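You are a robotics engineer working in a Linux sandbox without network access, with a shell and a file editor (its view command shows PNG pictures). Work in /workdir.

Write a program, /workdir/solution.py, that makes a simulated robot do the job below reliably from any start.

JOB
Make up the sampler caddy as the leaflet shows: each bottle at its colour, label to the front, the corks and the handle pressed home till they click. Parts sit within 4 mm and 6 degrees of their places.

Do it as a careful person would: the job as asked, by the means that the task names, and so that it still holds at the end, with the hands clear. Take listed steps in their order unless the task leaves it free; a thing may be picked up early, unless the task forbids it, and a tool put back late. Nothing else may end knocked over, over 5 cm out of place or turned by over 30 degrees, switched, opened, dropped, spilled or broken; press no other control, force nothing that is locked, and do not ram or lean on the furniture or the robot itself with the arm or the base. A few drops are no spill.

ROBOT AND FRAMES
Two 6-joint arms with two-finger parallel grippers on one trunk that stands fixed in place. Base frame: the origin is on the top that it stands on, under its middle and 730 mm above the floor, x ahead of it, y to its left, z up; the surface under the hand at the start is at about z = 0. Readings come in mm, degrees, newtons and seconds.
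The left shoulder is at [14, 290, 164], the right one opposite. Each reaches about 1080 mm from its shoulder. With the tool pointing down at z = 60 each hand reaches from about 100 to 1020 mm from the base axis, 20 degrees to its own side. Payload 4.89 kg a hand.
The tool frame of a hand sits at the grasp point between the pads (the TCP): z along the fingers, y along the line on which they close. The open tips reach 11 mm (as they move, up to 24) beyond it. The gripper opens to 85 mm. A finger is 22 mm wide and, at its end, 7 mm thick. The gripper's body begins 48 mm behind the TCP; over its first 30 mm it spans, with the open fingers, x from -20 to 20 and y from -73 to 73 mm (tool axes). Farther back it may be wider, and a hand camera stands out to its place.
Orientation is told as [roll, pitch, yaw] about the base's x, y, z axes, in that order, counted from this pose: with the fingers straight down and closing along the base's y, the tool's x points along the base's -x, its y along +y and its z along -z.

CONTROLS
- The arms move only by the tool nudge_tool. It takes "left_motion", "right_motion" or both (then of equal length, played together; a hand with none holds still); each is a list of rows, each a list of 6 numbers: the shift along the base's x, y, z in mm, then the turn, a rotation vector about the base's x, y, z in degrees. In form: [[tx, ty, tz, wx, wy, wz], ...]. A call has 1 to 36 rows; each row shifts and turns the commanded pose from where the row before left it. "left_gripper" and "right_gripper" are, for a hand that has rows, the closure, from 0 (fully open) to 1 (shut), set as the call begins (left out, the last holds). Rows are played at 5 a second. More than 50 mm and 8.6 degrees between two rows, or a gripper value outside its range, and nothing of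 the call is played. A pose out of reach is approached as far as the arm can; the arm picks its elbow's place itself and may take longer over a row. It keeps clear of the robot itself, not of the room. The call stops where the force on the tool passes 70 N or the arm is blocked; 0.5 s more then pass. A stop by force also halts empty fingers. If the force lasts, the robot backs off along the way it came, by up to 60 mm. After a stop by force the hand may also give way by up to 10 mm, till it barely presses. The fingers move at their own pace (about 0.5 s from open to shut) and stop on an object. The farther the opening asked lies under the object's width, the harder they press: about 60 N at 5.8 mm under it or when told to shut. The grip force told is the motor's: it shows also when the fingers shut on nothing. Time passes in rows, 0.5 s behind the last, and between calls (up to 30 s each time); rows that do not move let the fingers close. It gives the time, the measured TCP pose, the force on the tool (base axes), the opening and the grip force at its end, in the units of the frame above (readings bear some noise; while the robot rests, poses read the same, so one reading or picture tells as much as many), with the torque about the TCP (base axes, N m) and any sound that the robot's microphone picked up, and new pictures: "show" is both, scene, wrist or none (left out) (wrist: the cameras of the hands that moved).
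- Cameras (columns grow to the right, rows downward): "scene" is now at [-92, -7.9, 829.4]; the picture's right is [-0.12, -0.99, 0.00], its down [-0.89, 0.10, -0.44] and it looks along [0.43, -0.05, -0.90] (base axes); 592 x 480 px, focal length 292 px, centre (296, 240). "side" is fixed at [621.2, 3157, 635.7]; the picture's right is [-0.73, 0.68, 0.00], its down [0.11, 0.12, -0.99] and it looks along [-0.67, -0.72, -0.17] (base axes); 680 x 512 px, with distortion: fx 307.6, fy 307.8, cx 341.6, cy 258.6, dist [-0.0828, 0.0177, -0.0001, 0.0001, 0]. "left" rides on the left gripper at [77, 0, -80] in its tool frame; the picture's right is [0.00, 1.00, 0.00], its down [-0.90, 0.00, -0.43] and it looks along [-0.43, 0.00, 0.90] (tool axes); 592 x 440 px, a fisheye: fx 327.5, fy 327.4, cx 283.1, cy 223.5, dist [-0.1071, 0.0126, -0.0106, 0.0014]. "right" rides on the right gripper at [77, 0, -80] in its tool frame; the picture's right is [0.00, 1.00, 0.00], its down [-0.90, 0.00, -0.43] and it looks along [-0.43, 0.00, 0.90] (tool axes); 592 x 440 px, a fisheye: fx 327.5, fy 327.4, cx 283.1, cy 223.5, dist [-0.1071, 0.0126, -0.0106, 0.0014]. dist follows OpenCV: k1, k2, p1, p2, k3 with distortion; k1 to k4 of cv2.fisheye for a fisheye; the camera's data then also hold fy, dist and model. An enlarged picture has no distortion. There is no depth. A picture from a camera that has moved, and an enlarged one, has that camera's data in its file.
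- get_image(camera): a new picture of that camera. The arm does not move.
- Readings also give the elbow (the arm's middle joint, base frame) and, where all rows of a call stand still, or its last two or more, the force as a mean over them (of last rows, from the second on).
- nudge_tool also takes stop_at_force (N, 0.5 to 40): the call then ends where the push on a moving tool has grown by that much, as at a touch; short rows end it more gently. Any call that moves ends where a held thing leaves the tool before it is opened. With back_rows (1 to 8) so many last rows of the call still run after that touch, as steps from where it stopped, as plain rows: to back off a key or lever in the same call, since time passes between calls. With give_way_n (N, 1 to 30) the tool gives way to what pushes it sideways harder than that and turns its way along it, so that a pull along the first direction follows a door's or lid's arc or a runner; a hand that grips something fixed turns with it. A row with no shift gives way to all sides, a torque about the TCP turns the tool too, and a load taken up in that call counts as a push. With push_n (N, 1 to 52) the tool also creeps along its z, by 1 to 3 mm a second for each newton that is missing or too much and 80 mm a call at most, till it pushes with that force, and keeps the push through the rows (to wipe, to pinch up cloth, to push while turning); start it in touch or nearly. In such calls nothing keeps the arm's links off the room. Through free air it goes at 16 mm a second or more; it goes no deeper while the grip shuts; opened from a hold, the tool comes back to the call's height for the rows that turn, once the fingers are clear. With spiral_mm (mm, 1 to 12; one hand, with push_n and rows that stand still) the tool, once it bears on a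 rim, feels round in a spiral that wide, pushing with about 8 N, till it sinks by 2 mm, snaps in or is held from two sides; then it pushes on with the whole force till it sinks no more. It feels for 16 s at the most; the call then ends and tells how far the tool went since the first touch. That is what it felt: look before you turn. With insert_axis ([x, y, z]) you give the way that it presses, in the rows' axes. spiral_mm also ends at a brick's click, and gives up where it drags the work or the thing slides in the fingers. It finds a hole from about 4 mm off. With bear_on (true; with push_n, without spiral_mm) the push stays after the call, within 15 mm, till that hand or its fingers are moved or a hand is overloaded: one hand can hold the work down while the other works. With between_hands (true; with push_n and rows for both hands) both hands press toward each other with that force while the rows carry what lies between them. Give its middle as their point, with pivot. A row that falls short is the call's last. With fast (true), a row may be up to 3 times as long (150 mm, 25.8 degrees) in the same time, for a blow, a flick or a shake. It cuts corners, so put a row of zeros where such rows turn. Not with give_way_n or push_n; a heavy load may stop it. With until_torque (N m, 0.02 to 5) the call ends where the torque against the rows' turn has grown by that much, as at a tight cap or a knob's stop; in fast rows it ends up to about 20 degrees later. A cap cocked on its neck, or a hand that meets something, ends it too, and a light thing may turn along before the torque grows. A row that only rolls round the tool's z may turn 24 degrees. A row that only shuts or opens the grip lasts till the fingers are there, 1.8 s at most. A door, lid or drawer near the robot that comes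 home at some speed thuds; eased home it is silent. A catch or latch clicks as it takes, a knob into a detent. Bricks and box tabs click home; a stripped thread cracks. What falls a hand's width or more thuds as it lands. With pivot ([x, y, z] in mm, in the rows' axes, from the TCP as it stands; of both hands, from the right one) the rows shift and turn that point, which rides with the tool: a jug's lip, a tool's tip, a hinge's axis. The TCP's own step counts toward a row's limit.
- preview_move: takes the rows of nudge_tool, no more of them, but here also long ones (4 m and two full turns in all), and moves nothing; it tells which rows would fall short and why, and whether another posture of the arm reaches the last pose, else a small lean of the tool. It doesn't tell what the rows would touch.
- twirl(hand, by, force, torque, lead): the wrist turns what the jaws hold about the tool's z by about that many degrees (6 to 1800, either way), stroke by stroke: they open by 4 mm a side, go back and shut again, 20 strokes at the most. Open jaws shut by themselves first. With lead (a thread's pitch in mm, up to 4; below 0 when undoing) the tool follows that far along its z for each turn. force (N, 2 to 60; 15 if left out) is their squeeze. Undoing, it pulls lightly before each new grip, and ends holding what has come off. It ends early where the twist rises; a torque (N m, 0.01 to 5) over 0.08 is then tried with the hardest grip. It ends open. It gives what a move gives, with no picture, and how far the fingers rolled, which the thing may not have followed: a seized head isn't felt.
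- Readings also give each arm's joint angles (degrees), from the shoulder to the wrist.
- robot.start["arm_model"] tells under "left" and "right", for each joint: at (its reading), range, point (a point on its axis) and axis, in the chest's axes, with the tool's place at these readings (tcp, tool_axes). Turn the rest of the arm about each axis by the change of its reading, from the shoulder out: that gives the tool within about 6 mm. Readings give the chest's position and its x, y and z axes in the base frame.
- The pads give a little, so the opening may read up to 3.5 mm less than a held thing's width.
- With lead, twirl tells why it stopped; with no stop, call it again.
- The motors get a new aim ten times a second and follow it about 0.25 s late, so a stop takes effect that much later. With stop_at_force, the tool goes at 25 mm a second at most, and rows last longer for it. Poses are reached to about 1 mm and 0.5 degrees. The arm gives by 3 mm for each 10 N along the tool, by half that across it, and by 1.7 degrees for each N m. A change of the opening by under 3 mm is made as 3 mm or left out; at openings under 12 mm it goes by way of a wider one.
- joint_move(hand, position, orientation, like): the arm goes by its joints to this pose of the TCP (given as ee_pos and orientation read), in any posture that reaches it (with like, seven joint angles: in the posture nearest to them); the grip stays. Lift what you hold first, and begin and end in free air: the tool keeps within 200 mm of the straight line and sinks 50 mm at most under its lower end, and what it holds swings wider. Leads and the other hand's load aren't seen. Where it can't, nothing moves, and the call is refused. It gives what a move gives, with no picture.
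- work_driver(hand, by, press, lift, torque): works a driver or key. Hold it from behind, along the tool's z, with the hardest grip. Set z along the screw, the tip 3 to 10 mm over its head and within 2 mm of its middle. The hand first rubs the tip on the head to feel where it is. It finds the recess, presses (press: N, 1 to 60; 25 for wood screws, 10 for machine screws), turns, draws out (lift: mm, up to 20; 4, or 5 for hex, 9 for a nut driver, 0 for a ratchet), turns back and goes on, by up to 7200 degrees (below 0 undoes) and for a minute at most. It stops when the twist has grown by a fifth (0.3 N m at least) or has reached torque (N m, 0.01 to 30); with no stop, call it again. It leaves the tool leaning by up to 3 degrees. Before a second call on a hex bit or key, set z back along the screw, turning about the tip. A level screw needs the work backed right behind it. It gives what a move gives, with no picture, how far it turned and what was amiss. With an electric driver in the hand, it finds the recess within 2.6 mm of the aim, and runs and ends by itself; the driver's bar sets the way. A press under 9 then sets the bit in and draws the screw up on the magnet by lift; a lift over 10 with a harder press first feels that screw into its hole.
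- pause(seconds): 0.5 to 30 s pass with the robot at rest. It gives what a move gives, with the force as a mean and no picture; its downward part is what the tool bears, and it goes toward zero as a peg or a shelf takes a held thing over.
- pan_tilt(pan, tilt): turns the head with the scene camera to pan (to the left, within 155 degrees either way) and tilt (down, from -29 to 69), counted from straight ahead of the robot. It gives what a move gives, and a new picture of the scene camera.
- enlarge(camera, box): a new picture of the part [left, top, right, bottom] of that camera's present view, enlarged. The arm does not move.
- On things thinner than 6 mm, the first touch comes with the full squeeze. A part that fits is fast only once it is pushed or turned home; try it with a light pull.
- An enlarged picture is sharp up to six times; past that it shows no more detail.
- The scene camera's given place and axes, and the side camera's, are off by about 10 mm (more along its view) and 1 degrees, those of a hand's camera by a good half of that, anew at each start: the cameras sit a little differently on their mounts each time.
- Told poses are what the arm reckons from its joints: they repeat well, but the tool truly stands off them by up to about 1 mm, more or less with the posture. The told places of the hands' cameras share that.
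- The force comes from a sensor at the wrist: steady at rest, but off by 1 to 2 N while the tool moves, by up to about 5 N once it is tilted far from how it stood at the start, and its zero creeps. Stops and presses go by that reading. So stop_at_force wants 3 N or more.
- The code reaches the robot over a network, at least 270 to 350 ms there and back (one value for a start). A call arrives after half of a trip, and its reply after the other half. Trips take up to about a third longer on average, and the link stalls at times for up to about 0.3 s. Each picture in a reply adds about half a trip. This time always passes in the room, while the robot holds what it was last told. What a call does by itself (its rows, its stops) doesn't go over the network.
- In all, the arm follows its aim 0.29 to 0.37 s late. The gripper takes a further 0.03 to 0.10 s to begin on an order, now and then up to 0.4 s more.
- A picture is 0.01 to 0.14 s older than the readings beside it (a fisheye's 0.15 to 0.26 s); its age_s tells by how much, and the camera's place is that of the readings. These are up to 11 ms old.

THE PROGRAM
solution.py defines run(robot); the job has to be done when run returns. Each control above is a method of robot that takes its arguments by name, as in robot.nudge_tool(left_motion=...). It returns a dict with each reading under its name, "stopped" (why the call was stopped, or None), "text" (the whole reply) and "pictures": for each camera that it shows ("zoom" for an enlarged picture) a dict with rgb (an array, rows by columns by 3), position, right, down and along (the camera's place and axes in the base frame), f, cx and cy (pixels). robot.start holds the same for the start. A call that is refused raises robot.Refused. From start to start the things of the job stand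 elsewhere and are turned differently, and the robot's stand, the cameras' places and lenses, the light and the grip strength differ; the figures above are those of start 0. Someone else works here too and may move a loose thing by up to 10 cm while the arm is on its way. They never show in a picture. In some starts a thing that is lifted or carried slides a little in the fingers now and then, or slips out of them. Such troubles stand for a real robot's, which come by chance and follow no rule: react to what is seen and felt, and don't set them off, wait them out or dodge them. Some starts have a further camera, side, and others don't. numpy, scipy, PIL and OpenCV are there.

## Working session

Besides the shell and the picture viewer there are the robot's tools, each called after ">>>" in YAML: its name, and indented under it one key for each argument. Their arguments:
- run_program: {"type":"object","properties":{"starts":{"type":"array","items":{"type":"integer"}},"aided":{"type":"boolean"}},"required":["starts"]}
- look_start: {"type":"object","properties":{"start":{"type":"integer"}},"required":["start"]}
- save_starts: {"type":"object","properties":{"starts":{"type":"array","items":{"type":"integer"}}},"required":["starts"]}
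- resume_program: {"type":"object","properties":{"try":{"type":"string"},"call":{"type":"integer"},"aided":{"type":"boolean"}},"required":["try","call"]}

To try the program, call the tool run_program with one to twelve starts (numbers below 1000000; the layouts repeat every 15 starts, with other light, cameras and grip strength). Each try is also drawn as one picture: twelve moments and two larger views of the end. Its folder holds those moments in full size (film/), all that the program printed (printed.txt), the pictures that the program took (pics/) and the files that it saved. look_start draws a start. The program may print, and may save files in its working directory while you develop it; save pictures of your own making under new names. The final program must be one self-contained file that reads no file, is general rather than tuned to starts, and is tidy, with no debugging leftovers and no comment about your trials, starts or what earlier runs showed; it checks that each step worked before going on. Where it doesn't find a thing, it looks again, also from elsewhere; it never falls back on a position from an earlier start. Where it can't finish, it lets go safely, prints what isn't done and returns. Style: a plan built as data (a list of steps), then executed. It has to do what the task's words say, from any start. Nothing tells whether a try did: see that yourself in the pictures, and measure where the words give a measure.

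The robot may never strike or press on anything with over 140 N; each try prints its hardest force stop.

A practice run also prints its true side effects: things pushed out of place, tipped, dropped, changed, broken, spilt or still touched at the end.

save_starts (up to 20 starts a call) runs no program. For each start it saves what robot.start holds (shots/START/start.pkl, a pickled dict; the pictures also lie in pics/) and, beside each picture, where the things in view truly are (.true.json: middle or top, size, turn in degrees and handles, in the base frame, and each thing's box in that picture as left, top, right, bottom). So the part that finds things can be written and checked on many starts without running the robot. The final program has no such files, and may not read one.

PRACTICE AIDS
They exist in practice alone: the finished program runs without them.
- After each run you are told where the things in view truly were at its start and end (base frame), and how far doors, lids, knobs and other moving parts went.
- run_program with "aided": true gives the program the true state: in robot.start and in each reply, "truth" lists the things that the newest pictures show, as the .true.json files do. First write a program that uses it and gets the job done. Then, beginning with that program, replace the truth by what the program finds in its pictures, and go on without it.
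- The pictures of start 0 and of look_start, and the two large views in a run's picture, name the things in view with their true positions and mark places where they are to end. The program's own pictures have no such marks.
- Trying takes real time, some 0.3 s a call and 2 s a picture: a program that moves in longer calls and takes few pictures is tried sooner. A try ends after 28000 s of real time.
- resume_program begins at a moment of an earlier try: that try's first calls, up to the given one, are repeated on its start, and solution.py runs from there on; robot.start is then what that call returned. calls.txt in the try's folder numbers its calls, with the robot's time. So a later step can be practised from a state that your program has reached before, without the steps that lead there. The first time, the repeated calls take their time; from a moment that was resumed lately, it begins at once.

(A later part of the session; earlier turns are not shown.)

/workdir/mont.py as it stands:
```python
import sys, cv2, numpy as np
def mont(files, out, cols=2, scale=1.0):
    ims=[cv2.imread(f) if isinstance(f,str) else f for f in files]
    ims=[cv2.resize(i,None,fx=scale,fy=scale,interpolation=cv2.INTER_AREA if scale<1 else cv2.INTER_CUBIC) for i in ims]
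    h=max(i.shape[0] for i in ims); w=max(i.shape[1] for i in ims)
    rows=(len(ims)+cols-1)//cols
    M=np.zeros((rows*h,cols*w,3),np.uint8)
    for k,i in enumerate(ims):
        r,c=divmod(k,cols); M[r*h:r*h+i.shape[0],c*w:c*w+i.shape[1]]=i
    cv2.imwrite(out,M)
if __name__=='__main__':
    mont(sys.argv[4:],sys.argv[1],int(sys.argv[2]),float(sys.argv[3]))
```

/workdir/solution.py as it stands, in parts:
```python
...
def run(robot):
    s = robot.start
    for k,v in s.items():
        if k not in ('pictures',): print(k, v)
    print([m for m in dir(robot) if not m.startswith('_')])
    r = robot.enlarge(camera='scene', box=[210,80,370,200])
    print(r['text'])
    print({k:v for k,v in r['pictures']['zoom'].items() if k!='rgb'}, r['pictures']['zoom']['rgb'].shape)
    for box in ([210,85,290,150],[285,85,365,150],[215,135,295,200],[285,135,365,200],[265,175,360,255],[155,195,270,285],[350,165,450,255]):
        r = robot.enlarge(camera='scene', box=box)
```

```bash
cd /workdir; python3 - <<'EOF'
import pickle, json, cv2
from mont import mont
ims=[]
for s in range(15):
    st=pickle.load(open(f'shots/{s}/start.pkl','rb'))
    things=json.load(open(f'shots/{s}/pics/000_scene.true.json'))['things']
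    sc=st['pictures']['scene']
    print('== start',s,'L',st['left_ee_pos'],st['left_orientation'],'R',st['right_ee_pos'],st['right_orientation'],'head',st.get('head pan, tilt'),sc['position'],sc['along'],sc['f'],sc.get('model'),sc['rgb'].shape, 'chest', st['chest position'], st['arm_model']['left']['point'][0],st['arm_model']['right']['point'][0], 'hand', st['pictures']['left']['f'],st['pictures']['left'].get('model'),st['pictures']['left']['rgb'].shape)
    print('    ','; '.join(f"{t['name'].replace('sampler ','').replace('caddy ','').replace('wood topped ','')} {[int(c) for c in t['centre']]} {t.get('yaw')}" for t in things))
    ims.append(cv2.cvtColor(sc['rgb'],cv2.COLOR_RGB2BGR))
mont(ims[:6],'tmp/a.png',3); mont(ims[6:12],'tmp/b.png',3); mont(ims[12:],'tmp/c.png',3)
EOF
```

```text
== start 0 L [551.4, 103.3, 291.5] [0.0, 0.0, 0.0] R [600.7, -422.5, 372.5] [-0.1, 0.0, 0.0] head [-6.6, 64.1] [-92.   -7.9 829.4] [ 0.434  -0.0503 -0.8995] 291.6 None (480, 592, 3) chest [0.0, 0.0, 164.0] [60.0, 420.0, 0.0] [60.0, -420.0, 0.0] hand 327.5 fisheye (440, 592, 3)
     caddy [359, -109, 56] -66.0; divider [246, -324, 37] -93.0; divider [243, -384, 37] -93.0; divider [240, -444, 37] -93.0; lemon bottle [350, 147, 76] -91.0; melon bottle [357, 289, 76] -99.0; pistachio bottle [346, 75, 76] -87.0; aniseed bottle [353, 218, 76] -95.0; neck yoke [326, -388, 19] -93.0; cork [245, 154, 23] -93.0; cork [252, 289, 23] -93.0; cork [241, 86, 23] -93.0; cork [248, 222, 23] -93.0; handle [408, -392, 61] -93.0; leaflet [581, -79, 133] -92.0; lemon print tea towel [573, 284, 18] None
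== start 1 L [546.5, 432.1, 301.0] [-0.1, 0.0, -0.1] R [653.5, -281.3, 300.4] [-0.1, -0.1, 0.2] head None [ 290.9 3249.2  769.5] [-0.5912 -0.7772 -0.2154] 278.8 None (480, 592, 3) chest [-0.1, -0.1, 163.9] [60.0, 420.0, 0.0] [60.0, -420.0, 0.0] hand 327.5 fisheye (440, 592, 3)
     caddy [375, -27, 56] -50.0; divider [290, -236, 37] -87.0; divider [293, -296, 37] -87.0; divider [296, -356, 37] -87.0; lemon bottle [344, 241, 76] -92.0; melon bottle [366, 391, 76] -15.0; pistachio bottle [339, 170, 76] -88.0; aniseed bottle [349, 312, 76] -96.0; neck yoke [375, -292, 19] -87.0; cork [239, 249, 23] -94.0; cork [248, 385, 23] -94.0; cork [235, 181, 23] -94.0; cork [244, 317, 23] -94.0; handle [457, -288, 61] -87.0; lemon print tea towel [554, 402, 18] None; leaflet [616, -32, 133] -88.0
== start 2 L [539.3, 154.9, 307.6] [0.0, 0.0, 0.0] R [522.8, -203.4, 350.2] [0.0, 0.0, -0.1] head None [ 436.5 2828.4 1608.2] [-0.6044 -0.5941 -0.5308] 276.0 None (480, 592, 3) chest [-0.1, 0.0, 163.9] [60.0, 420.0, 0.0] [60.0, -420.0, 0.0] hand 327.5 fisheye (440, 592, 3)
     caddy [320, -89, 56] 58.0; divider [236, -319, 37] -96.0; divider [230, -379, 37] -96.0; divider [224, -439, 37] -96.0; lemon bottle [380, 190, 76] -83.0; melon bottle [369, 332, 76] -91.0; pistachio bottle [401, 102, 76] 38.0; aniseed bottle [386, 251, 76] 92.0; neck yoke [313, -388, 19] -96.0; cork [275, 183, 23] -85.0; cork [264, 319, 23] -85.0; cork [281, 115, 23] -85.0; cork [270, 251, 23] -85.0; handle [394, -396, 61] -96.0; leaflet [582, -133, 133] -95.0; lemon print tea towel [581, 290, 18] None
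== start 3 L [517.7, 216.7, 373.7] [0.0, 0.0, 0.0] R [635.5, -282.5, 319.6] [0.0, -0.1, 0.0] head [-0.8, 63.0] [-90.   -1.  830.7] [ 0.454  -0.0065 -0.891 ] 232.4 None (480, 592, 3) chest [0.1, -0.1, 164.1] [60.0, 420.0, 0.0] [60.0, -420.0, 0.0] hand 327.5 fisheye (440, 592, 3)
     caddy [360, -31, 56] -95.0; divider [311, -291, 37] -76.0; divider [326, -349, 37] -76.0; divider [341, -407, 37] -76.0; lemon bottle [276, 207, 76] -80.0; melon bottle [257, 349, 76] -88.0; pistachio bottle [285, 137, 76] -76.0; aniseed bottle [266, 278, 76] -84.0; neck yoke [406, -328, 19] -76.0; cork [171, 195, 23] -82.0; cork [153, 330, 23] -82.0; cork [180, 128, 23] -82.0; cork [162, 263, 23] -82.0; handle [486, -308, 61] -76.0; leaflet [594, -43, 133] -74.0; yoke board [399, -330, 14] -76.0
== start 4 L [623.9, 383.1, 332.8] [0.0, 0.0, 0.0] R [531.1, -180.6, 284.3] [0.0, 0.0, 0.0] head [1.5, 61.9] [-88.5   1.8 832.1] [ 0.4705  0.0122 -0.8823] 237.4 None (480, 592, 3) chest [-0.1, -0.0, 164.1] [60.0, 420.0, 0.0] [60.0, -420.0, 0.0] hand 327.5 fisheye (440, 592, 3)
     caddy [331, -24, 56] -136.0; divider [252, -255, 37] -95.0; divider [247, -315, 37] -95.0; divider [241, -374, 37] -95.0; lemon bottle [373, 233, 76] -95.0; melon bottle [390, 375, 76] -103.0; pistachio bottle [365, 162, 76] -91.0; aniseed bottle [381, 304, 76] -99.0; neck yoke [329, -322, 19] -95.0; cork [269, 247, 23] -97.0; cork [285, 382, 23] -97.0; cork [261, 179, 23] -97.0; cork [277, 314, 23] -97.0; handle [411, -329, 61] -95.0; leaflet [604, -60, 133] -96.0; lemon print tea towel [604, 340, 18] None
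== start 5 L [559.8, 294.4, 307.0] [0.2, -0.1, -0.1] R [544.5, -136.1, 303.0] [0.0, 0.0, 0.0] head None [ 780.1 2996.4 1495.9] [-0.6779 -0.5523 -0.4852] 273.5 None (480, 592, 3) chest [-0.0, -0.0, 164.1] [60.0, 420.0, 0.0] [60.0, -420.0, 0.0] hand 327.5 fisheye (440, 592, 3)
     caddy [338, -62, 56] -22.0; divider [213, -220, 37] -102.0; divider [201, -279, 37] -102.0; divider [189, -338, 37] -102.0; lemon bottle [374, 243, 76] -32.0; melon bottle [432, 375, 76] -115.0; pistachio bottle [360, 173, 76] -103.0; aniseed bottle [408, 308, 76] -111.0; neck yoke [282, -296, 19] -102.0; cork [285, 277, 23] -109.0; cork [331, 406, 23] -109.0; cork [263, 213, 23] -109.0; cork [308, 341, 23] -109.0; handle [363, -312, 61] -102.0; leaflet [560, -165, 133] -103.0; lemon print tea towel [630, 331, 18] None
== start 6 L [444.6, 166.7, 309.7] [0.0, 0.0, 0.0] R [562.3, -292.5, 356.9] [0.0, 0.1, 0.0] head [-5.3, 66.9] [-95.9  -6.  826.2] [ 0.3914 -0.0364 -0.9195] 282.8 None (480, 592, 3) chest [0.0, 0.0, 164.0] [60.0, 420.0, 0.0] [60.0, -420.0, 0.0] hand 327.5 fisheye (440, 592, 3)
     caddy [287, -57, 56] 135.0; divider [237, -312, 37] -75.0; divider [252, -370, 37] -75.0; divider [267, -428, 37] -75.0; lemon bottle [191, 169, 76] -73.0; melon bottle [169, 322, 76] 106.0; pistachio bottle [224, 110, 76] -73.0; aniseed bottle [172, 238, 76] -77.0; neck yoke [332, -349, 19] -75.0; cork [89, 144, 23] -75.0; cork [54, 276, 23] -75.0; cork [106, 78, 23] -75.0; cork [71, 210, 23] -75.0; handle [412, -329, 61] -75.0; leaflet [513, -60, 133] -71.0; lemon print tea towel [364, 353, 18] None
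== start 7 L [485.5, 280.2, 304.4] [-0.1, -0.1, 0.0] R [462.7, -106.8, 363.2] [0.0, 0.0, 0.0] head [-7.0, 61.2] [-87.9  -8.8 833. ] [ 0.4787 -0.059  -0.876 ] 224.1 None (480, 592, 3) chest [-0.1, 0.1, 163.9] [60.0, 420.0, 0.0] [60.0, -420.0, 0.0] hand 327.5 fisheye (440, 592, 3)
     caddy [302, -22, 56] 13.0; divider [209, -307, 37] -89.0; divider [211, -367, 37] -89.0; divider [212, -427, 37] -89.0; lemon bottle [262, 189, 76] 60.0; melon bottle [289, 335, 76] -101.0; pistachio bottle [269, 121, 76] -89.0; aniseed bottle [283, 264, 76] -97.0; neck yoke [294, -365, 19] -89.0; cork [172, 204, 23] -95.0; cork [184, 339, 23] -95.0; cork [165, 136, 23] -95.0; cork [178, 272, 23] -95.0; handle [376, -364, 61] -89.0; lemon print tea towel [493, 323, 18] None; leaflet [542, -61, 133] -90.0
== start 8 L [453.1, 140.3, 351.0] [0.0, 0.0, 0.0] R [634.1, -300.7, 327.6] [0.0, 0.0, 0.1] head [1.1, 65.1] [-93.    1.3 828.2] [ 0.4211  0.0082 -0.907 ] 221.3 None (480, 592, 3) chest [-0.2, 0.1, 164.1] [60.0, 420.0, 0.0] [60.0, -420.0, 0.0] hand 327.5 fisheye (440, 592, 3)
     caddy [284, -93, 56] 167.0; divider [234, -311, 37] -77.0; divider [247, -370, 37] -77.0; divider [260, -428, 37] -77.0; lemon bottle [215, 163, 76] -80.0; melon bottle [195, 304, 76] -88.0; pistachio bottle [225, 92, 76] -76.0; aniseed bottle [185, 233, 76] -56.0; neck yoke [328, -351, 19] -77.0; cork [111, 150, 23] -82.0; cork [92, 284, 23] -82.0; cork [120, 82, 23] -82.0; cork [101, 217, 23] -82.0; handle [408, -333, 61] -77.0; leaflet [518, -42, 133] -75.0; lemon print tea towel [377, 357, 18] None
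== start 9 L [473.4, 300.8, 358.0] [0.0, 0.0, 0.0] R [526.3, -195.1, 354.6] [-0.4, -0.1, 0.3] head [3.3, 65.4] [-93.7   3.7 827.9] [ 0.4151  0.0237 -0.9095] 270.2 None (480, 592, 3) chest [-0.0, -0.2, 164.0] [60.0, 420.0, 0.0] [60.0, -420.0, 0.0] hand 327.5 fisheye (440, 592, 3)
     caddy [324, -29, 56] -179.0; divider [301, -268, 37] -82.0; divider [309, -328, 37] -82.0; divider [318, -387, 37] -82.0; lemon bottle [294, 222, 76] -72.0; melon bottle [254, 359, 76] -80.0; pistachio bottle [296, 159, 76] 157.0; aniseed bottle [274, 291, 76] -76.0; neck yoke [391, -316, 19] -82.0; cork [193, 194, 23] -74.0; cork [155, 325, 23] -74.0; cork [212, 129, 23] -74.0; cork [174, 260, 23] -74.0; handle [473, -305, 61] -82.0; leaflet [573, 6, 133] -76.0; lemon print tea towel [468, 382, 18] None
== start 10 L [601.3, 262.9, 277.5] [0.0, 0.1, 0.0] R [653.0, -282.0, 278.0] [0.0, 0.0, 0.0] head [-1.5, 61.2] [-87.4  -2.  833. ] [ 0.4821 -0.0128 -0.876 ] 291.5 None (480, 592, 3) chest [-0.1, -0.0, 163.9] [60.0, 420.0, 0.0] [60.0, -420.0, 0.0] hand 327.5 fisheye (440, 592, 3)
     caddy [369, -74, 56] -166.0; divider [306, -310, 37] -85.0; divider [312, -369, 37] -85.0; divider [317, -429, 37] -85.0; lemon bottle [332, 170, 76] -95.0; melon bottle [350, 311, 76] -103.0; pistachio bottle [323, 99, 76] -91.0; aniseed bottle [341, 240, 76] -99.0; neck yoke [395, -362, 19] -85.0; cork [228, 185, 23] -97.0; cork [246, 320, 23] -97.0; cork [220, 117, 23] -97.0; cork [237, 252, 23] -97.0; handle [476, -354, 61] -85.0; lemon print tea towel [545, 339, 18] None; leaflet [616, -89, 133] -81.0
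== start 11 L [493.0, 332.1, 279.4] [0.0, 0.0, 0.0] R [653.1, -281.8, 279.1] [0.0, 0.1, 0.1] head [10.5, 56.8] [-82.9  14.3 838.8] [ 0.5385  0.1001 -0.8367] 227.2 None (480, 592, 3) chest [-0.1, -0.1, 164.0] [60.0, 420.0, 0.0] [60.0, -420.0, 0.0] hand 327.5 fisheye (440, 592, 3)
     caddy [353, -17, 56] -85.0; divider [286, -234, 37] -82.0; divider [294, -293, 37] -82.0; divider [302, -353, 37] -82.0; lemon bottle [310, 268, 76] -8.0; melon bottle [307, 411, 76] -89.0; pistachio bottle [315, 196, 76] 0.0; aniseed bottle [316, 340, 76] -85.0; neck yoke [376, -282, 19] -82.0; cork [220, 258, 23] -83.0; cork [203, 393, 23] -83.0; cork [228, 190, 23] -83.0; cork [212, 325, 23] -83.0; handle [457, -271, 61] -82.0; lemon print tea towel [503, 406, 18] None; leaflet [565, 46, 133] -84.0
== start 12 L [425.3, 366.3, 362.2] [0.0, 0.0, 0.0] R [653.7, -282.6, 272.2] [0.0, -0.1, 0.0] head [10.6, 62.0] [-89.8  13.1 831.9] [ 0.4615  0.086  -0.8829] 230.5 None (480, 592, 3) chest [-0.0, -0.0, 164.1] [60.0, 420.0, 0.0] [60.0, -420.0, 0.0] hand 327.5 fisheye (440, 592, 3)
     caddy [345, -12, 56] -6.0; divider [292, -206, 37] -77.0; divider [305, -265, 37] -77.0; divider [318, -323, 37] -77.0; lemon bottle [303, 291, 76] -82.0; melon bottle [288, 433, 76] -90.0; pistachio bottle [310, 220, 76] -78.0; aniseed bottle [295, 362, 76] -86.0; neck yoke [386, -247, 19] -77.0; cork [198, 282, 23] -84.0; cork [184, 417, 23] -84.0; cork [205, 215, 23] -84.0; cork [191, 350, 23] -84.0; handle [466, -229, 61] -77.0; lemon print tea towel [480, 451, 18] None; yoke board [378, -249, 14] -77.0
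== start 13 L [468.2, 309.1, 282.8] [0.0, 0.0, 0.0] R [653.3, -282.1, 283.4] [0.0, 0.0, 0.0] head [3.4, 63.2] [-90.4   4.1 830.4] [ 0.4503  0.0265 -0.8925] 293.0 None (480, 592, 3) chest [0.1, -0.2, 163.9] [60.0, 420.0, 0.0] [60.0, -420.0, 0.0] hand 327.5 fisheye (440, 592, 3)
     caddy [341, -61, 56] -163.0; divider [302, -207, 37] -83.0; divider [310, -266, 37] -83.0; divider [317, -326, 37] -83.0; lemon bottle [318, 294, 76] -80.0; melon bottle [298, 435, 76] -88.0; pistachio bottle [328, 223, 76] -76.0; aniseed bottle [308, 365, 76] -84.0; neck yoke [392, -256, 19] -83.0; cork [214, 281, 23] -82.0; cork [194, 415, 23] -82.0; cork [223, 213, 23] -82.0; cork [204, 348, 23] -82.0; handle [473, -246, 61] -83.0; lemon print tea towel [519, 449, 18] None; bottle board [268, 323, 12] -82.0
== start 14 L [539.6, 297.1, 341.3] [0.0, 0.1, -0.1] R [513.3, -281.4, 272.1] [0.0, 0.0, 0.1] head None [ 290.4 2826.9 1598.9] [-0.5723 -0.6226 -0.5337] 275.5 None (480, 592, 3) chest [-0.1, -0.0, 163.9] [60.0, 420.0, 0.0] [60.0, -420.0, 0.0] hand 327.5 fisheye (440, 592, 3)
     caddy [334, -88, 56] -165.0; divider [233, -281, 37] -92.0; divider [231, -341, 37] -92.0; divider [229, -401, 37] -92.0; lemon bottle [337, 198, 76] -93.0; melon bottle [350, 340, 76] -101.0; pistachio bottle [330, 108, 76] -117.0; aniseed bottle [343, 269, 76] -97.0; neck yoke [314, -344, 19] -92.0; cork [232, 209, 23] -95.0; cork [245, 345, 23] -95.0; cork [226, 142, 23] -95.0; cork [239, 277, 23] -95.0; handle [396, -347, 61] -92.0; leaflet [579, -63, 133] -94.0; lemon print tea towel [543, 328, 18] None
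```

View /workdir/tmp/a.png

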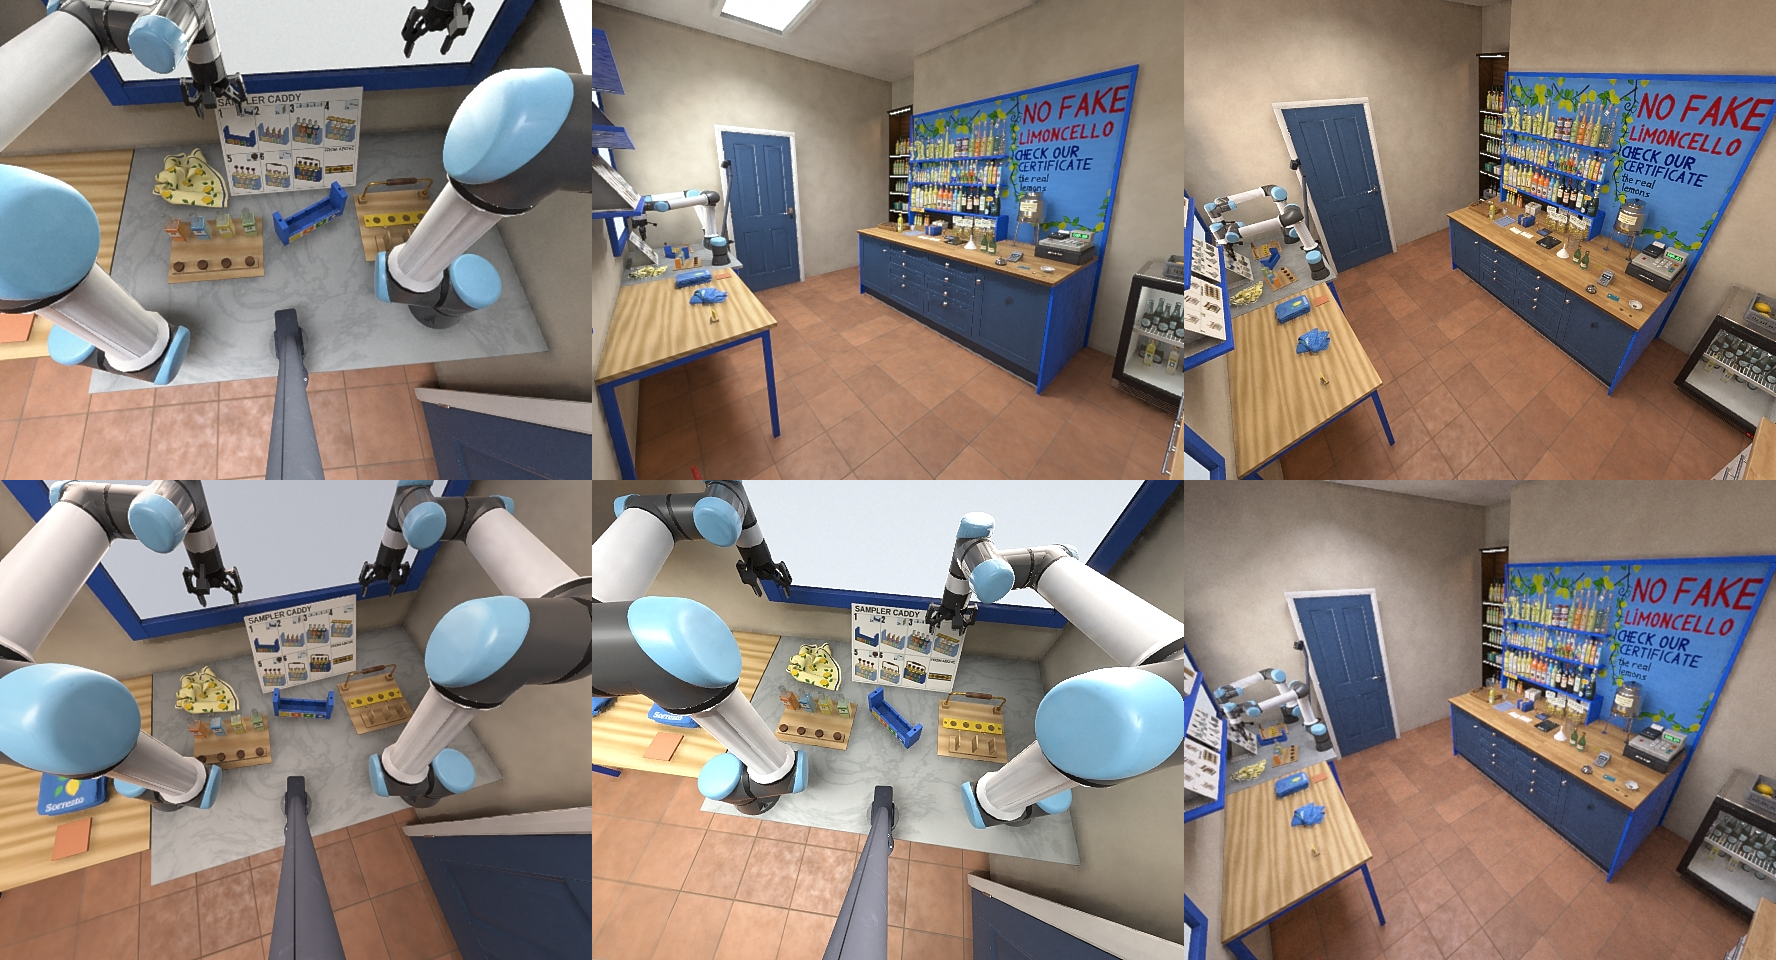

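View /workdir/tmp/b.png

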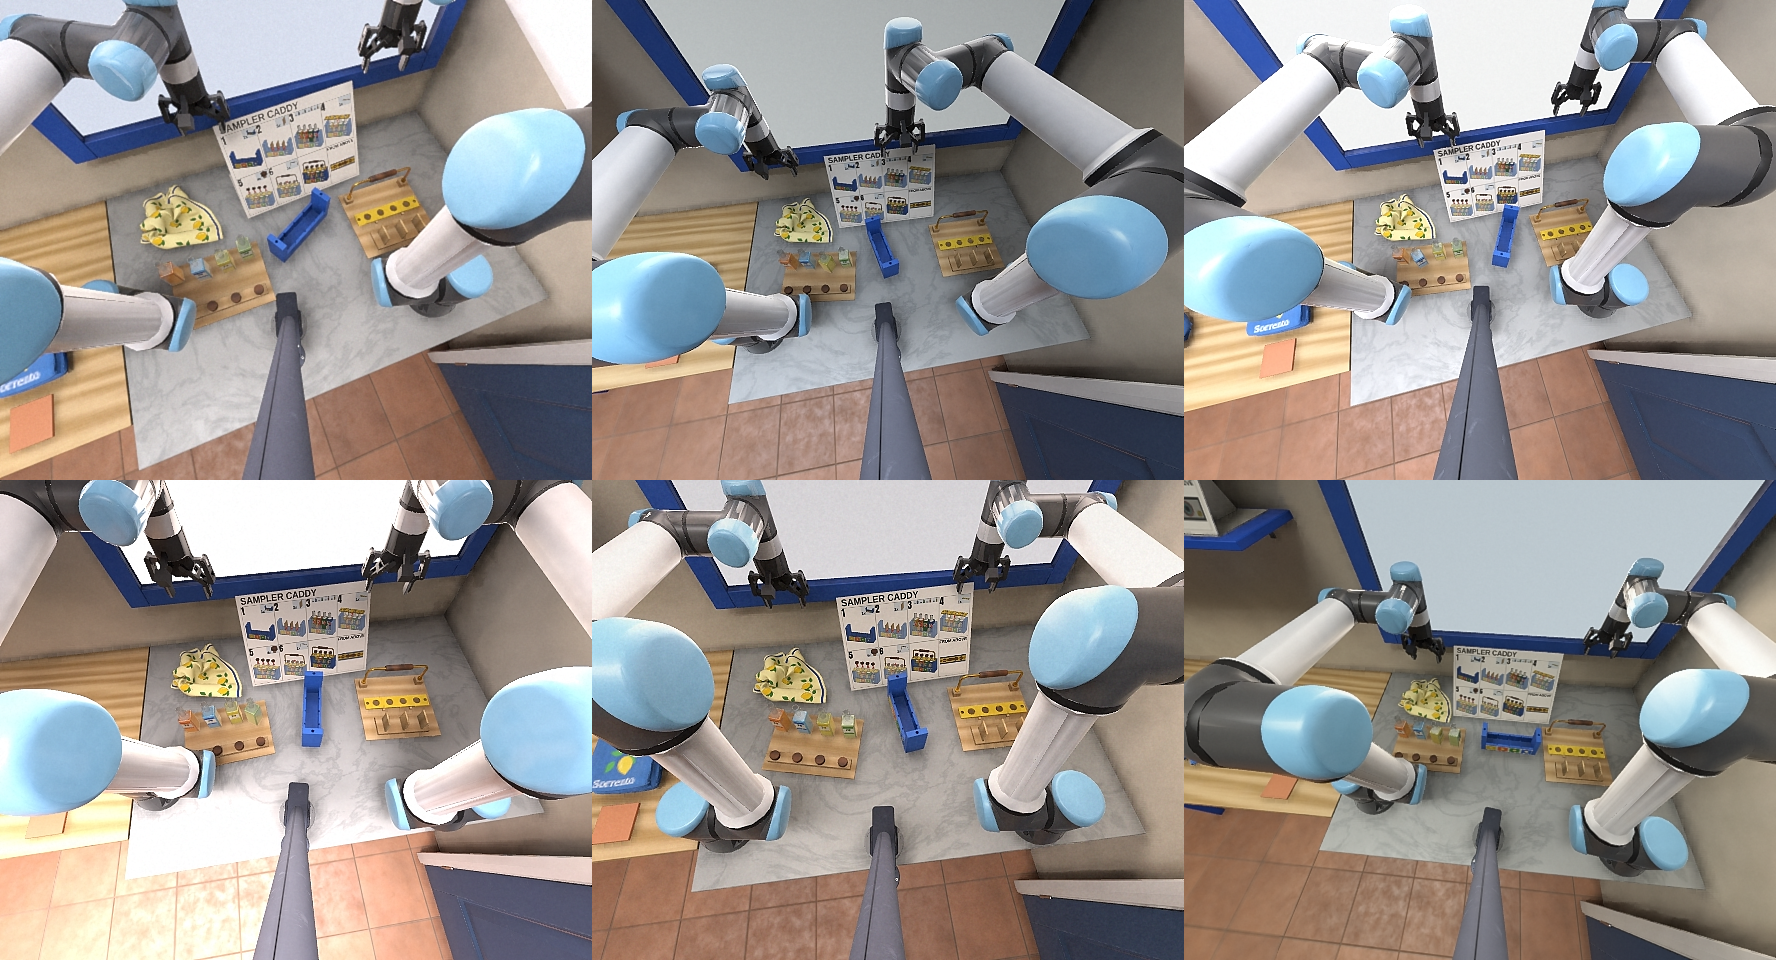

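View /workdir/tmp/c.png

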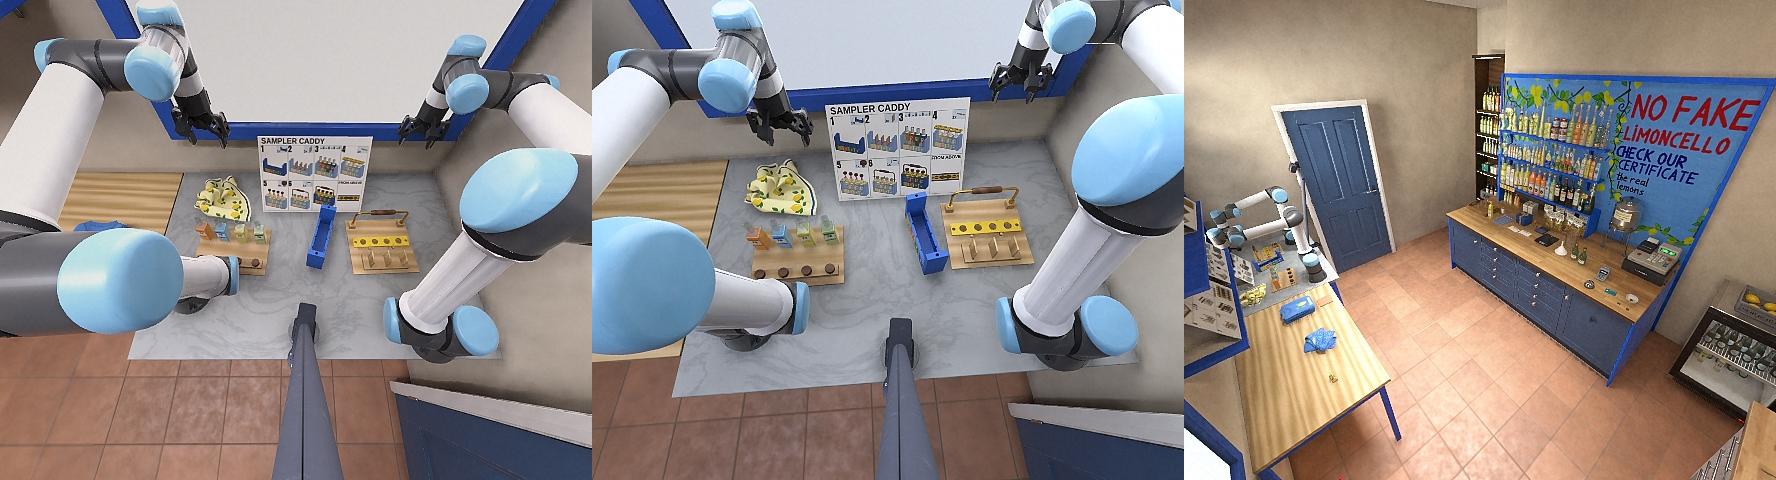

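```bash
cd /workdir; cat > kit.py <<'EOF'
import numpy as np, cv2, pickle, time
from scipy.spatial.transform import Rotation as Rot
R0=np.diag([-1.,1.,-1.])
def rz(a): return Rot.from_euler('z',a,degrees=True).as_matrix()
def rx(a): return Rot.from_euler('x',a,degrees=True).as_matrix()
def ry(a): return Rot.from_euler('y',a,degrees=True).as_matrix()
def down(yaw,pitch=0,roll=0): return rz(yaw)@ry(pitch)@rx(roll)@R0
CAMP=np.array([77.,0,-80])
class Arm:
    def __init__(s,robot,name):
        s.robot=robot; s.name=name; s.take(robot.start); s.log=[]
    def take(s,r):
        s.r=r; s.p=np.array(r[s.name+'_ee_pos'],float)
        s.R=Rot.from_euler('xyz',r[s.name+'_orientation'],degrees=True).as_matrix()@R0
        s.q=np.array(r[s.name+'_joint angles']); s.f=np.array(r[s.name+'_wrist_force']); s.w=r[s.name+'_width']
    def rows(s,p,R,step=40,turn=8):
        d=np.asarray(p,float)-s.p; w=Rot.from_matrix(R@s.R.T).as_rotvec(degrees=True)
        n=int(max(1,np.ceil(np.linalg.norm(d)/step),np.ceil(np.linalg.norm(w)/turn)))
        return [list(np.r_[d,w]/n)]*n
    def nudge(s,rows,grip=None,**k):
        a={s.name+'_motion':[[float(x) for x in r] for r in rows]}
        if grip is not None: a[s.name+'_gripper']=float(grip)
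        r=s.robot.nudge_tool(**a,**k); s.take(r); return r
    def go(s,p,R=None,grip=None,step=40,turn=8,**k):
        R=s.R if R is None else R
        rows=s.rows(p,R,step,turn)
        while rows:
            r=s.nudge(rows[:36],grip,**k); rows=rows[36:]
            if r['stopped']: print('stopped',r['stopped']); break
        print(s.name,'go',np.round(p,1),'->',s.p,'ang',np.round(Rot.from_matrix(R@s.R.T).as_rotvec(degrees=True),2),'f',s.f,'w',s.w,'t',r['clock'],'q',s.q)
        return r
    def aim(s,target,dist,yaw,pitch=0,**k):
        R=down(yaw,pitch); along=R@np.array([-.43,0,.903])
        return s.go(np.array(target)-along*dist-R@CAMP,R,**k)
    def shot(s,box=None,tag=''):
        r=s.robot.enlarge(camera=s.name,box=box) if box else s.robot.get_image(camera=s.name)
        s.take(r); pic=r['pictures']['zoom' if box else s.name]
        s.log.append(dict(pic=pic,p=s.p,R=s.R,q=s.q,truth=r.get('truth'),tag=tag,hand=s.name,w=s.w)); return pic
EOF
cat > solution.py <<'EOF'
import sys; sys.path.insert(0,'/workdir')
from kit import *
def run(robot):
    L=Arm(robot,'left'); R=Arm(robot,'right')
    L.go([420,330,330]); 
    R.go([400,-300,372])
    c=[359,-109,50]
    box=[120,100,450,345]
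    for yaw,pitch in ((24,0),(24,25),(114,0),(-66,0),(-66,20),(-130,10)):
        R.go([R.p[0],R.p[1],300])
        R.aim(c,290,yaw,pitch)
        r=robot.pause(seconds=1); R.take(r); print(R.p)
        t=time.time(); R.shot(); t1=time.time(); R.shot(box); print('t',t1-t,time.time()-t1)
    print(r['text'])
    R.aim([326,-388,20],380,0,10); R.shot(); R.shot(box)
    L.aim([330,200,60],330,0,0); L.shot(); L.shot(box)
    pickle.dump(L.log+R.log,open('log.pkl','wb'))
EOF
```

```text
(no output)
```

>>> run_program:
  starts: [0]
  aided: true

```text
start 0: the program crashed; ended at 11 s after 6 calls; force stops 0; side effects: none; picture: runs/003_start0/film.png
truly, at the start (base frame, mm): sampler caddy middle [359.0, -109.0, 56.0], turned -66.0 degrees; caddy divider middle [246.0, -324.0, 37.0], turned -93.0 degrees; caddy divider middle [243.0, -384.0, 37.0], turned -93.0 degrees; caddy divider middle [240.0, -444.0, 37.0], turned -93.0 degrees; lemon sampler bottle middle [350.0, 147.0, 76.0], turned -91.0 degrees; melon sampler bottle middle [357.0, 289.0, 76.0], turned -99.0 degrees; pistachio sampler bottle middle [346.0, 75.0, 76.0], turned -87.0 degrees; aniseed sampler bottle middle [353.0, 218.0, 76.0], turned -95.0 degrees; neck yoke middle [326.0, -388.0, 19.0], turned -93.0 degrees; wood topped cork middle [245.0, 154.0, 23.0], turned -93.0 degrees; wood topped cork middle [252.0, 289.0, 23.0], turned -93.0 degrees; wood topped cork middle [241.0, 86.0, 23.0], turned -93.0 degrees; wood topped cork middle [248.0, 222.0, 23.0], turned -93.0 degrees; caddy handle middle [408.0, -392.0, 61.0], turned -93.0 degrees; sampler leaflet middle [581.0, -79.0, 133.0], turned -92.0 degrees; lemon print tea towel middle [573.0, 284.0, 18.0], its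 own corners [[666.0, 299.0, 1.0], [541.0, 397.0, 1.0], [508.0, 147.0, 1.0], [712.0, 265.0, 1.0]], 31% lying open
truly, at the end (base frame, mm): sampler caddy middle [359.0, -109.0, 56.0], turned -66.0 degrees; caddy divider middle [246.0, -324.0, 37.0], turned -93.0 degrees; caddy divider middle [243.0, -384.0, 37.0], turned -93.0 degrees; caddy divider middle [240.0, -444.0, 37.0], turned -93.0 degrees; lemon sampler bottle middle [350.0, 147.0, 76.0], turned -91.0 degrees; melon sampler bottle middle [357.0, 289.0, 76.0], turned -99.0 degrees; pistachio sampler bottle middle [346.0, 75.0, 76.0], turned -87.0 degrees; aniseed sampler bottle middle [353.0, 218.0, 76.0], turned -95.0 degrees; neck yoke middle [326.0, -388.0, 19.0], turned -93.0 degrees; wood topped cork middle [245.0, 154.0, 23.0], turned -93.0 degrees; wood topped cork middle [252.0, 289.0, 23.0], turned -93.0 degrees; wood topped cork middle [241.0, 86.0, 23.0], turned -93.0 degrees; wood topped cork middle [248.0, 222.0, 23.0], turned -93.0 degrees; caddy handle middle [408.0, -392.0, 61.0], turned -93.0 degrees; sampler leaflet middle [581.0, -79.0, 133.0], turned -92.0 degrees; yoke board middle [318.0, -388.0, 14.0], turned -93.0 degrees
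left go [420 330 330] -> [419.2 329.8 329.7] ang [0.2 0.1 0. ] f [-0.8 -0.7  0.4] w 85.0 t 2.4 q [ -7.3 -20.3   0.  109.   88.8  89.8  -7.3]
right go [ 400 -300  372] -> [ 399.2 -300.1  371.3] ang [0.1 0.2 0. ] f [-0.2 -0.2  0.2] w 85.0 t 4.5 q [ -2.3 -21.4   0.  103.6  82.4  90.2  -2.2]
right go [ 399.2 -300.1  300. ] -> [ 399.4 -300.3  300.6] ang [-0.1 -0.2 -0. ] f [ 0.  -0.2  0.1] w 85.0 t 6.0 q [ -2.4 -21.8   0.  114.1  92.4  90.1  -2.3]
right go [ 315.4 -128.4  231.9] -> [ 315.9 -128.7  231.2] ang [0.01 0.22 0.  ] f [-0.2 -0.2 -0.1] w 85.0 t 8.2 q [ 28.6 -15.9   0.  120.6 105.   90.1   4.6]
[ 315.6 -128.7  231.1]
Traceback (most recent call last):
  File "solution.py", line 13, in run
    t=time.time(); R.shot(); t1=time.time(); R.shot(box); print('t',t1-t,time.time()-t1)
                   ~~~~~~^^
  File "/workdir/kit.py", line 37, in shot
    s.take(r); pic=r['pictures']['zoom' if box else s.name]
    ~~~~~~^^^
  File "/workdir/kit.py", line 13, in take
    s.r=r; s.p=np.array(r[s.name+'_ee_pos'],float)
                        ~^^^^^^^^^^^^^^^^^^
KeyError: 'right_ee_pos'
```

```bash
cd /workdir; python3 - <<'EOF'
s=open('kit.py').read()
s=s.replace("        s.take(r); pic=r['pictures']","        pic=r['pictures']")
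open('kit.py','w').write(s)
EOF
```

```text
(no output)
```

>>> run_program:
  starts: [0]
  aided: true

```text
start 0: the program ran to its end; ended at 58 s after 38 calls; force stops 0; side effects: none; picture: runs/004_start0/film.png
truly, at the start (base frame, mm): sampler caddy middle [359.0, -109.0, 56.0], turned -66.0 degrees; caddy divider middle [246.0, -324.0, 37.0], turned -93.0 degrees; caddy divider middle [243.0, -384.0, 37.0], turned -93.0 degrees; caddy divider middle [240.0, -444.0, 37.0], turned -93.0 degrees; lemon sampler bottle middle [350.0, 147.0, 76.0], turned -91.0 degrees; melon sampler bottle middle [357.0, 289.0, 76.0], turned -99.0 degrees; pistachio sampler bottle middle [346.0, 75.0, 76.0], turned -87.0 degrees; aniseed sampler bottle middle [353.0, 218.0, 76.0], turned -95.0 degrees; neck yoke middle [326.0, -388.0, 19.0], turned -93.0 degrees; wood topped cork middle [245.0, 154.0, 23.0], turned -93.0 degrees; wood topped cork middle [252.0, 289.0, 23.0], turned -93.0 degrees; wood topped cork middle [241.0, 86.0, 23.0], turned -93.0 degrees; wood topped cork middle [248.0, 222.0, 23.0], turned -93.0 degrees; caddy handle middle [408.0, -392.0, 61.0], turned -93.0 degrees; sampler leaflet middle [581.0, -79.0, 133.0], turned -92.0 degrees; lemon print tea towel middle [573.0, 284.0, 18.0], its own corners [[666.0, 299.0, 1.0], [541.0, 397.0, 1.0], [508.0, 147.0, 1.0], [712.0, 265.0, 1.0]], 31% lying open
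truly, at the end (base frame, mm): sampler caddy middle [359.0, -109.0, 56.0], turned -66.0 degrees; caddy divider middle [246.0, -324.0, 37.0], turned -93.0 degrees; caddy divider middle [243.0, -384.0, 37.0], turned -93.0 degrees; caddy divider middle [240.0, -444.0, 37.0], turned -93.0 degrees; lemon sampler bottle middle [350.0, 147.0, 76.0], turned -91.0 degrees; melon sampler bottle middle [357.0, 289.0, 76.0], turned -99.0 degrees; pistachio sampler bottle middle [346.0, 75.0, 76.0], turned -87.0 degrees; aniseed sampler bottle middle [353.0, 218.0, 76.0], turned -95.0 degrees; neck yoke middle [326.0, -388.0, 19.0], turned -93.0 degrees; wood topped cork middle [245.0, 154.0, 23.0], turned -93.0 degrees; wood topped cork middle [252.0, 289.0, 23.0], turned -93.0 degrees; wood topped cork middle [241.0, 86.0, 23.0], turned -93.0 degrees; wood topped cork middle [248.0, 222.0, 23.0], turned -93.0 degrees; caddy handle middle [408.0, -392.0, 61.0], turned -93.0 degrees; bottle board middle [306.0, 185.0, 12.0], turned -93.0 degrees; yoke board middle [318.0, -388.0, 14.0], turned -93.0 degrees
0.11  0.03] f [ 0.1  0.2 -0.9] w 85.0 t 19.0 q [27.   8.5  0.  84.9 68.2 88.7  2.7]
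right go [ 378.4 -152.6  231.9] -> [ 378.9 -152.6  231.2] ang [0. 0. 0.] f [-0.2  0.3  0.1] w 85.0 t 22.4 q [ 21.2 -11.3   0.  117.2 105.9  90.  -92.8]
[ 378.8 -152.5  231.2]
t 1.5885035991668701 1.3525607585906982
right go [ 378.8 -152.5  300. ] -> [ 378.4 -153.   300.4] ang [-0.04  0.09  0.  ] f [ 0.   0.3 -0.7] w 85.0 t 26.8 q [ 21.2 -13.2   0.  108.4  95.2  90.  -92.6]
right go [339.6 -65.4 231.9] -> [338.7 -65.2 230.8] ang [-0.1  -0.26 -0.1 ] f [ 0.4 -0.9 -0.1] w 85.0 t 32.4 q [ 34.4  -6.    0.  112.8 106.7  89.7 100.3]
[338.8 -65.3 230.9]
t 1.1562130451202393 1.6090607643127441
right go [338.8 -65.3 300. ] -> [339.1 -65.5 300.2] ang [0. 0. 0.] f [ 0.   0.3 -0.8] w 85.0 t 36.8 q [ 34.3  -8.    0.  104.2  96.2  89.7 100.1]
right go [ 366.1 -124.9  237.2] -> [ 366.1 -124.7  237.8] ang [-0.21  0.22  0.2 ] f [-0.4  0.1 -0.5] w 85.0 t 38.5 q [ 13.5 -13.2   0.  119.  102.3  70.2  79. ]
[ 366.  -124.5  237.7]
t 1.498509407043457 1.6079246997833252
right go [ 366.  -124.5  300. ] -> [ 365.8 -124.5  299.5] ang [0. 0. 0.] f [ 0.   0.  -1.2] w 85.0 t 42.9 q [ 13.7 -14.9   0.  111.   92.8  70.5  79.3]
right go [368.9 -97.2 237.4] -> [368.6 -97.4 237.3] ang [-0.06 -0.08  0.08] f [-0.1 -0.4  0.1] w 85.0 t 45.7 q [ 26.5 -12.3   0.  120.  117.   86.  157. ]
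[368.7 -97.4 237.5]
t 1.534935474395752 1.676661491394043
clock: 47.6
left_ee_pos: [419.8, 330.1, 329.8]
left_orientation: [0.0, 0.0, 0.0]
left_wrist_force: [-0.7, -0.4, 0.1]
left_mean force: [-0.63, -0.46, 0.02]
left_moment: [0.07, -0.11, -0.02]
left_width: 85.0
left_grip_force: 0.0
left_joint angles: [-7.1, -20.1, 0.0, 108.8, 88.7, 90.0, -7.1]
left_elbow: [-84.0, 395.0, 563.1]
right_ee_pos: [368.7, -97.4, 237.5]
right_orientation: [0.0, 10.1, -130.0]
right_wrist_force: [-0.1, -0.2, 0.0]
right_mean force: [-0.03, -0.07, 0.27]
right_moment: [0.05, -0.02, -0.01]
right_width: 85.0
right_grip_force: 0.1
right_joint angles: [26.5, -12.3, 0.0, 120.1, 117.1, 86.0, 156.9]
right_elbow: [-24.0, -454.1, 579.0]
chest position: [0.0, 0.0, 164.0]
chest axes: [[1.0, 0.0, 0.0], [0.0, 1.0, 0.0], [0.0, 0.0, 1.0]]
head pan, tilt: [-6.6, 64.1]
right go [ 286.6 -388.   294.1] -> [ 287.1 -387.9  294. ] ang [ 0.2   0.2  -0.23] f [ 0.2  0.3 -1. ] w 85.0 t 53.2 q [-22.8 -36.7   0.  120.4  74.7  94.  -22.6]
left go [265.1 200.  278. ] -> [265.6 200.8 278.3] ang [-0.1  0.1 -0. ] f [-0.8  0.5  0.3] w 85.0 t 56.6 q [ 20.5 -31.6   0.  122.4  90.9  90.2  20.6]
```

```bash
cd /workdir; D=$(ls -d runs/* | tail -1); cat $D/calls.txt | cut -c1-150 | head -20; ls $D/pics; cat $D/pics/002_zoom.json
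```

```text
1 2.4 s nudge_tool
2 4.5 s nudge_tool
3 6.0 s nudge_tool
4 8.2 s nudge_tool
5 10.2 s pause
6 10.5 s get_image
7 11.1 s enlarge
8 12.7 s nudge_tool
9 14.6 s nudge_tool
10 16.4 s pause
11 16.8 s get_image
12 17.4 s enlarge
13 19.0 s nudge_tool
14 22.4 s nudge_tool
15 24.2 s pause
16 24.7 s get_image
17 25.2 s enlarge
18 26.8 s nudge_tool
19 32.4 s nudge_tool
20 34.3 s pause
000_left.json
000_left.png
000_right.json
000_right.png
000_scene.json
000_scene.png
000_side.json
000_side.png
007_right.json
007_right.png
008_zoom.json
008_zoom.png
014_right.json
014_right.png
015_zoom.json
015_zoom.png
020_right.json
020_right.png
021_zoom.json
021_zoom.png
026_right.json
026_right.png
027_zoom.json
027_zoom.png
032_right.json
032_right.png
033_zoom.json
033_zoom.png
038_right.json
038_right.png
039_zoom.json
039_zoom.png
042_right.json
042_right.png
043_zoom.json
043_zoom.png
045_left.json
045_left.png
046_zoom.json
046_zoom.pngcat: runs/004_start0/pics/002_zoom.json: No such file or directory
```

```bash
cd /workdir; P=runs/004_start0/pics; cat $P/008_zoom.json; echo; cat $P/007_right.json; echo; python3 mont.py tmp/a.png 3 1 $P/007_right.png $P/008_zoom.png $P/015_zoom.png $P/021_zoom.png $P/027_zoom.png $P/033_zoom.png;  python3 mont.py tmp/b.png 2 1 $P/042_right.png $P/043_zoom.png $P/045_left.png $P/046_zoom.png
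```

```text
{"position": [245.5, -160.1, 310.7], "right": [-0.4054, 0.9142, 0.0015], "down": [0.8236, 0.3644, 0.4346], "along": [0.3967, 0.1774, -0.9007], "f": 477.3, "cx": 291.3, "cy": 298.0, "age_s": 0.191}
{"position": [245.5, -160.1, 310.7], "right": [-0.4054, 0.9142, 0.0015], "down": [0.8236, 0.3644, 0.4347], "along": [0.3968, 0.1774, -0.9006], "f": 327.5, "cx": 283.1, "cy": 223.5, "fy": 327.4, "dist": [-0.1071, 0.0126, -0.0106, 0.0014], "model": "fisheye", "age_s": 0.183}
```

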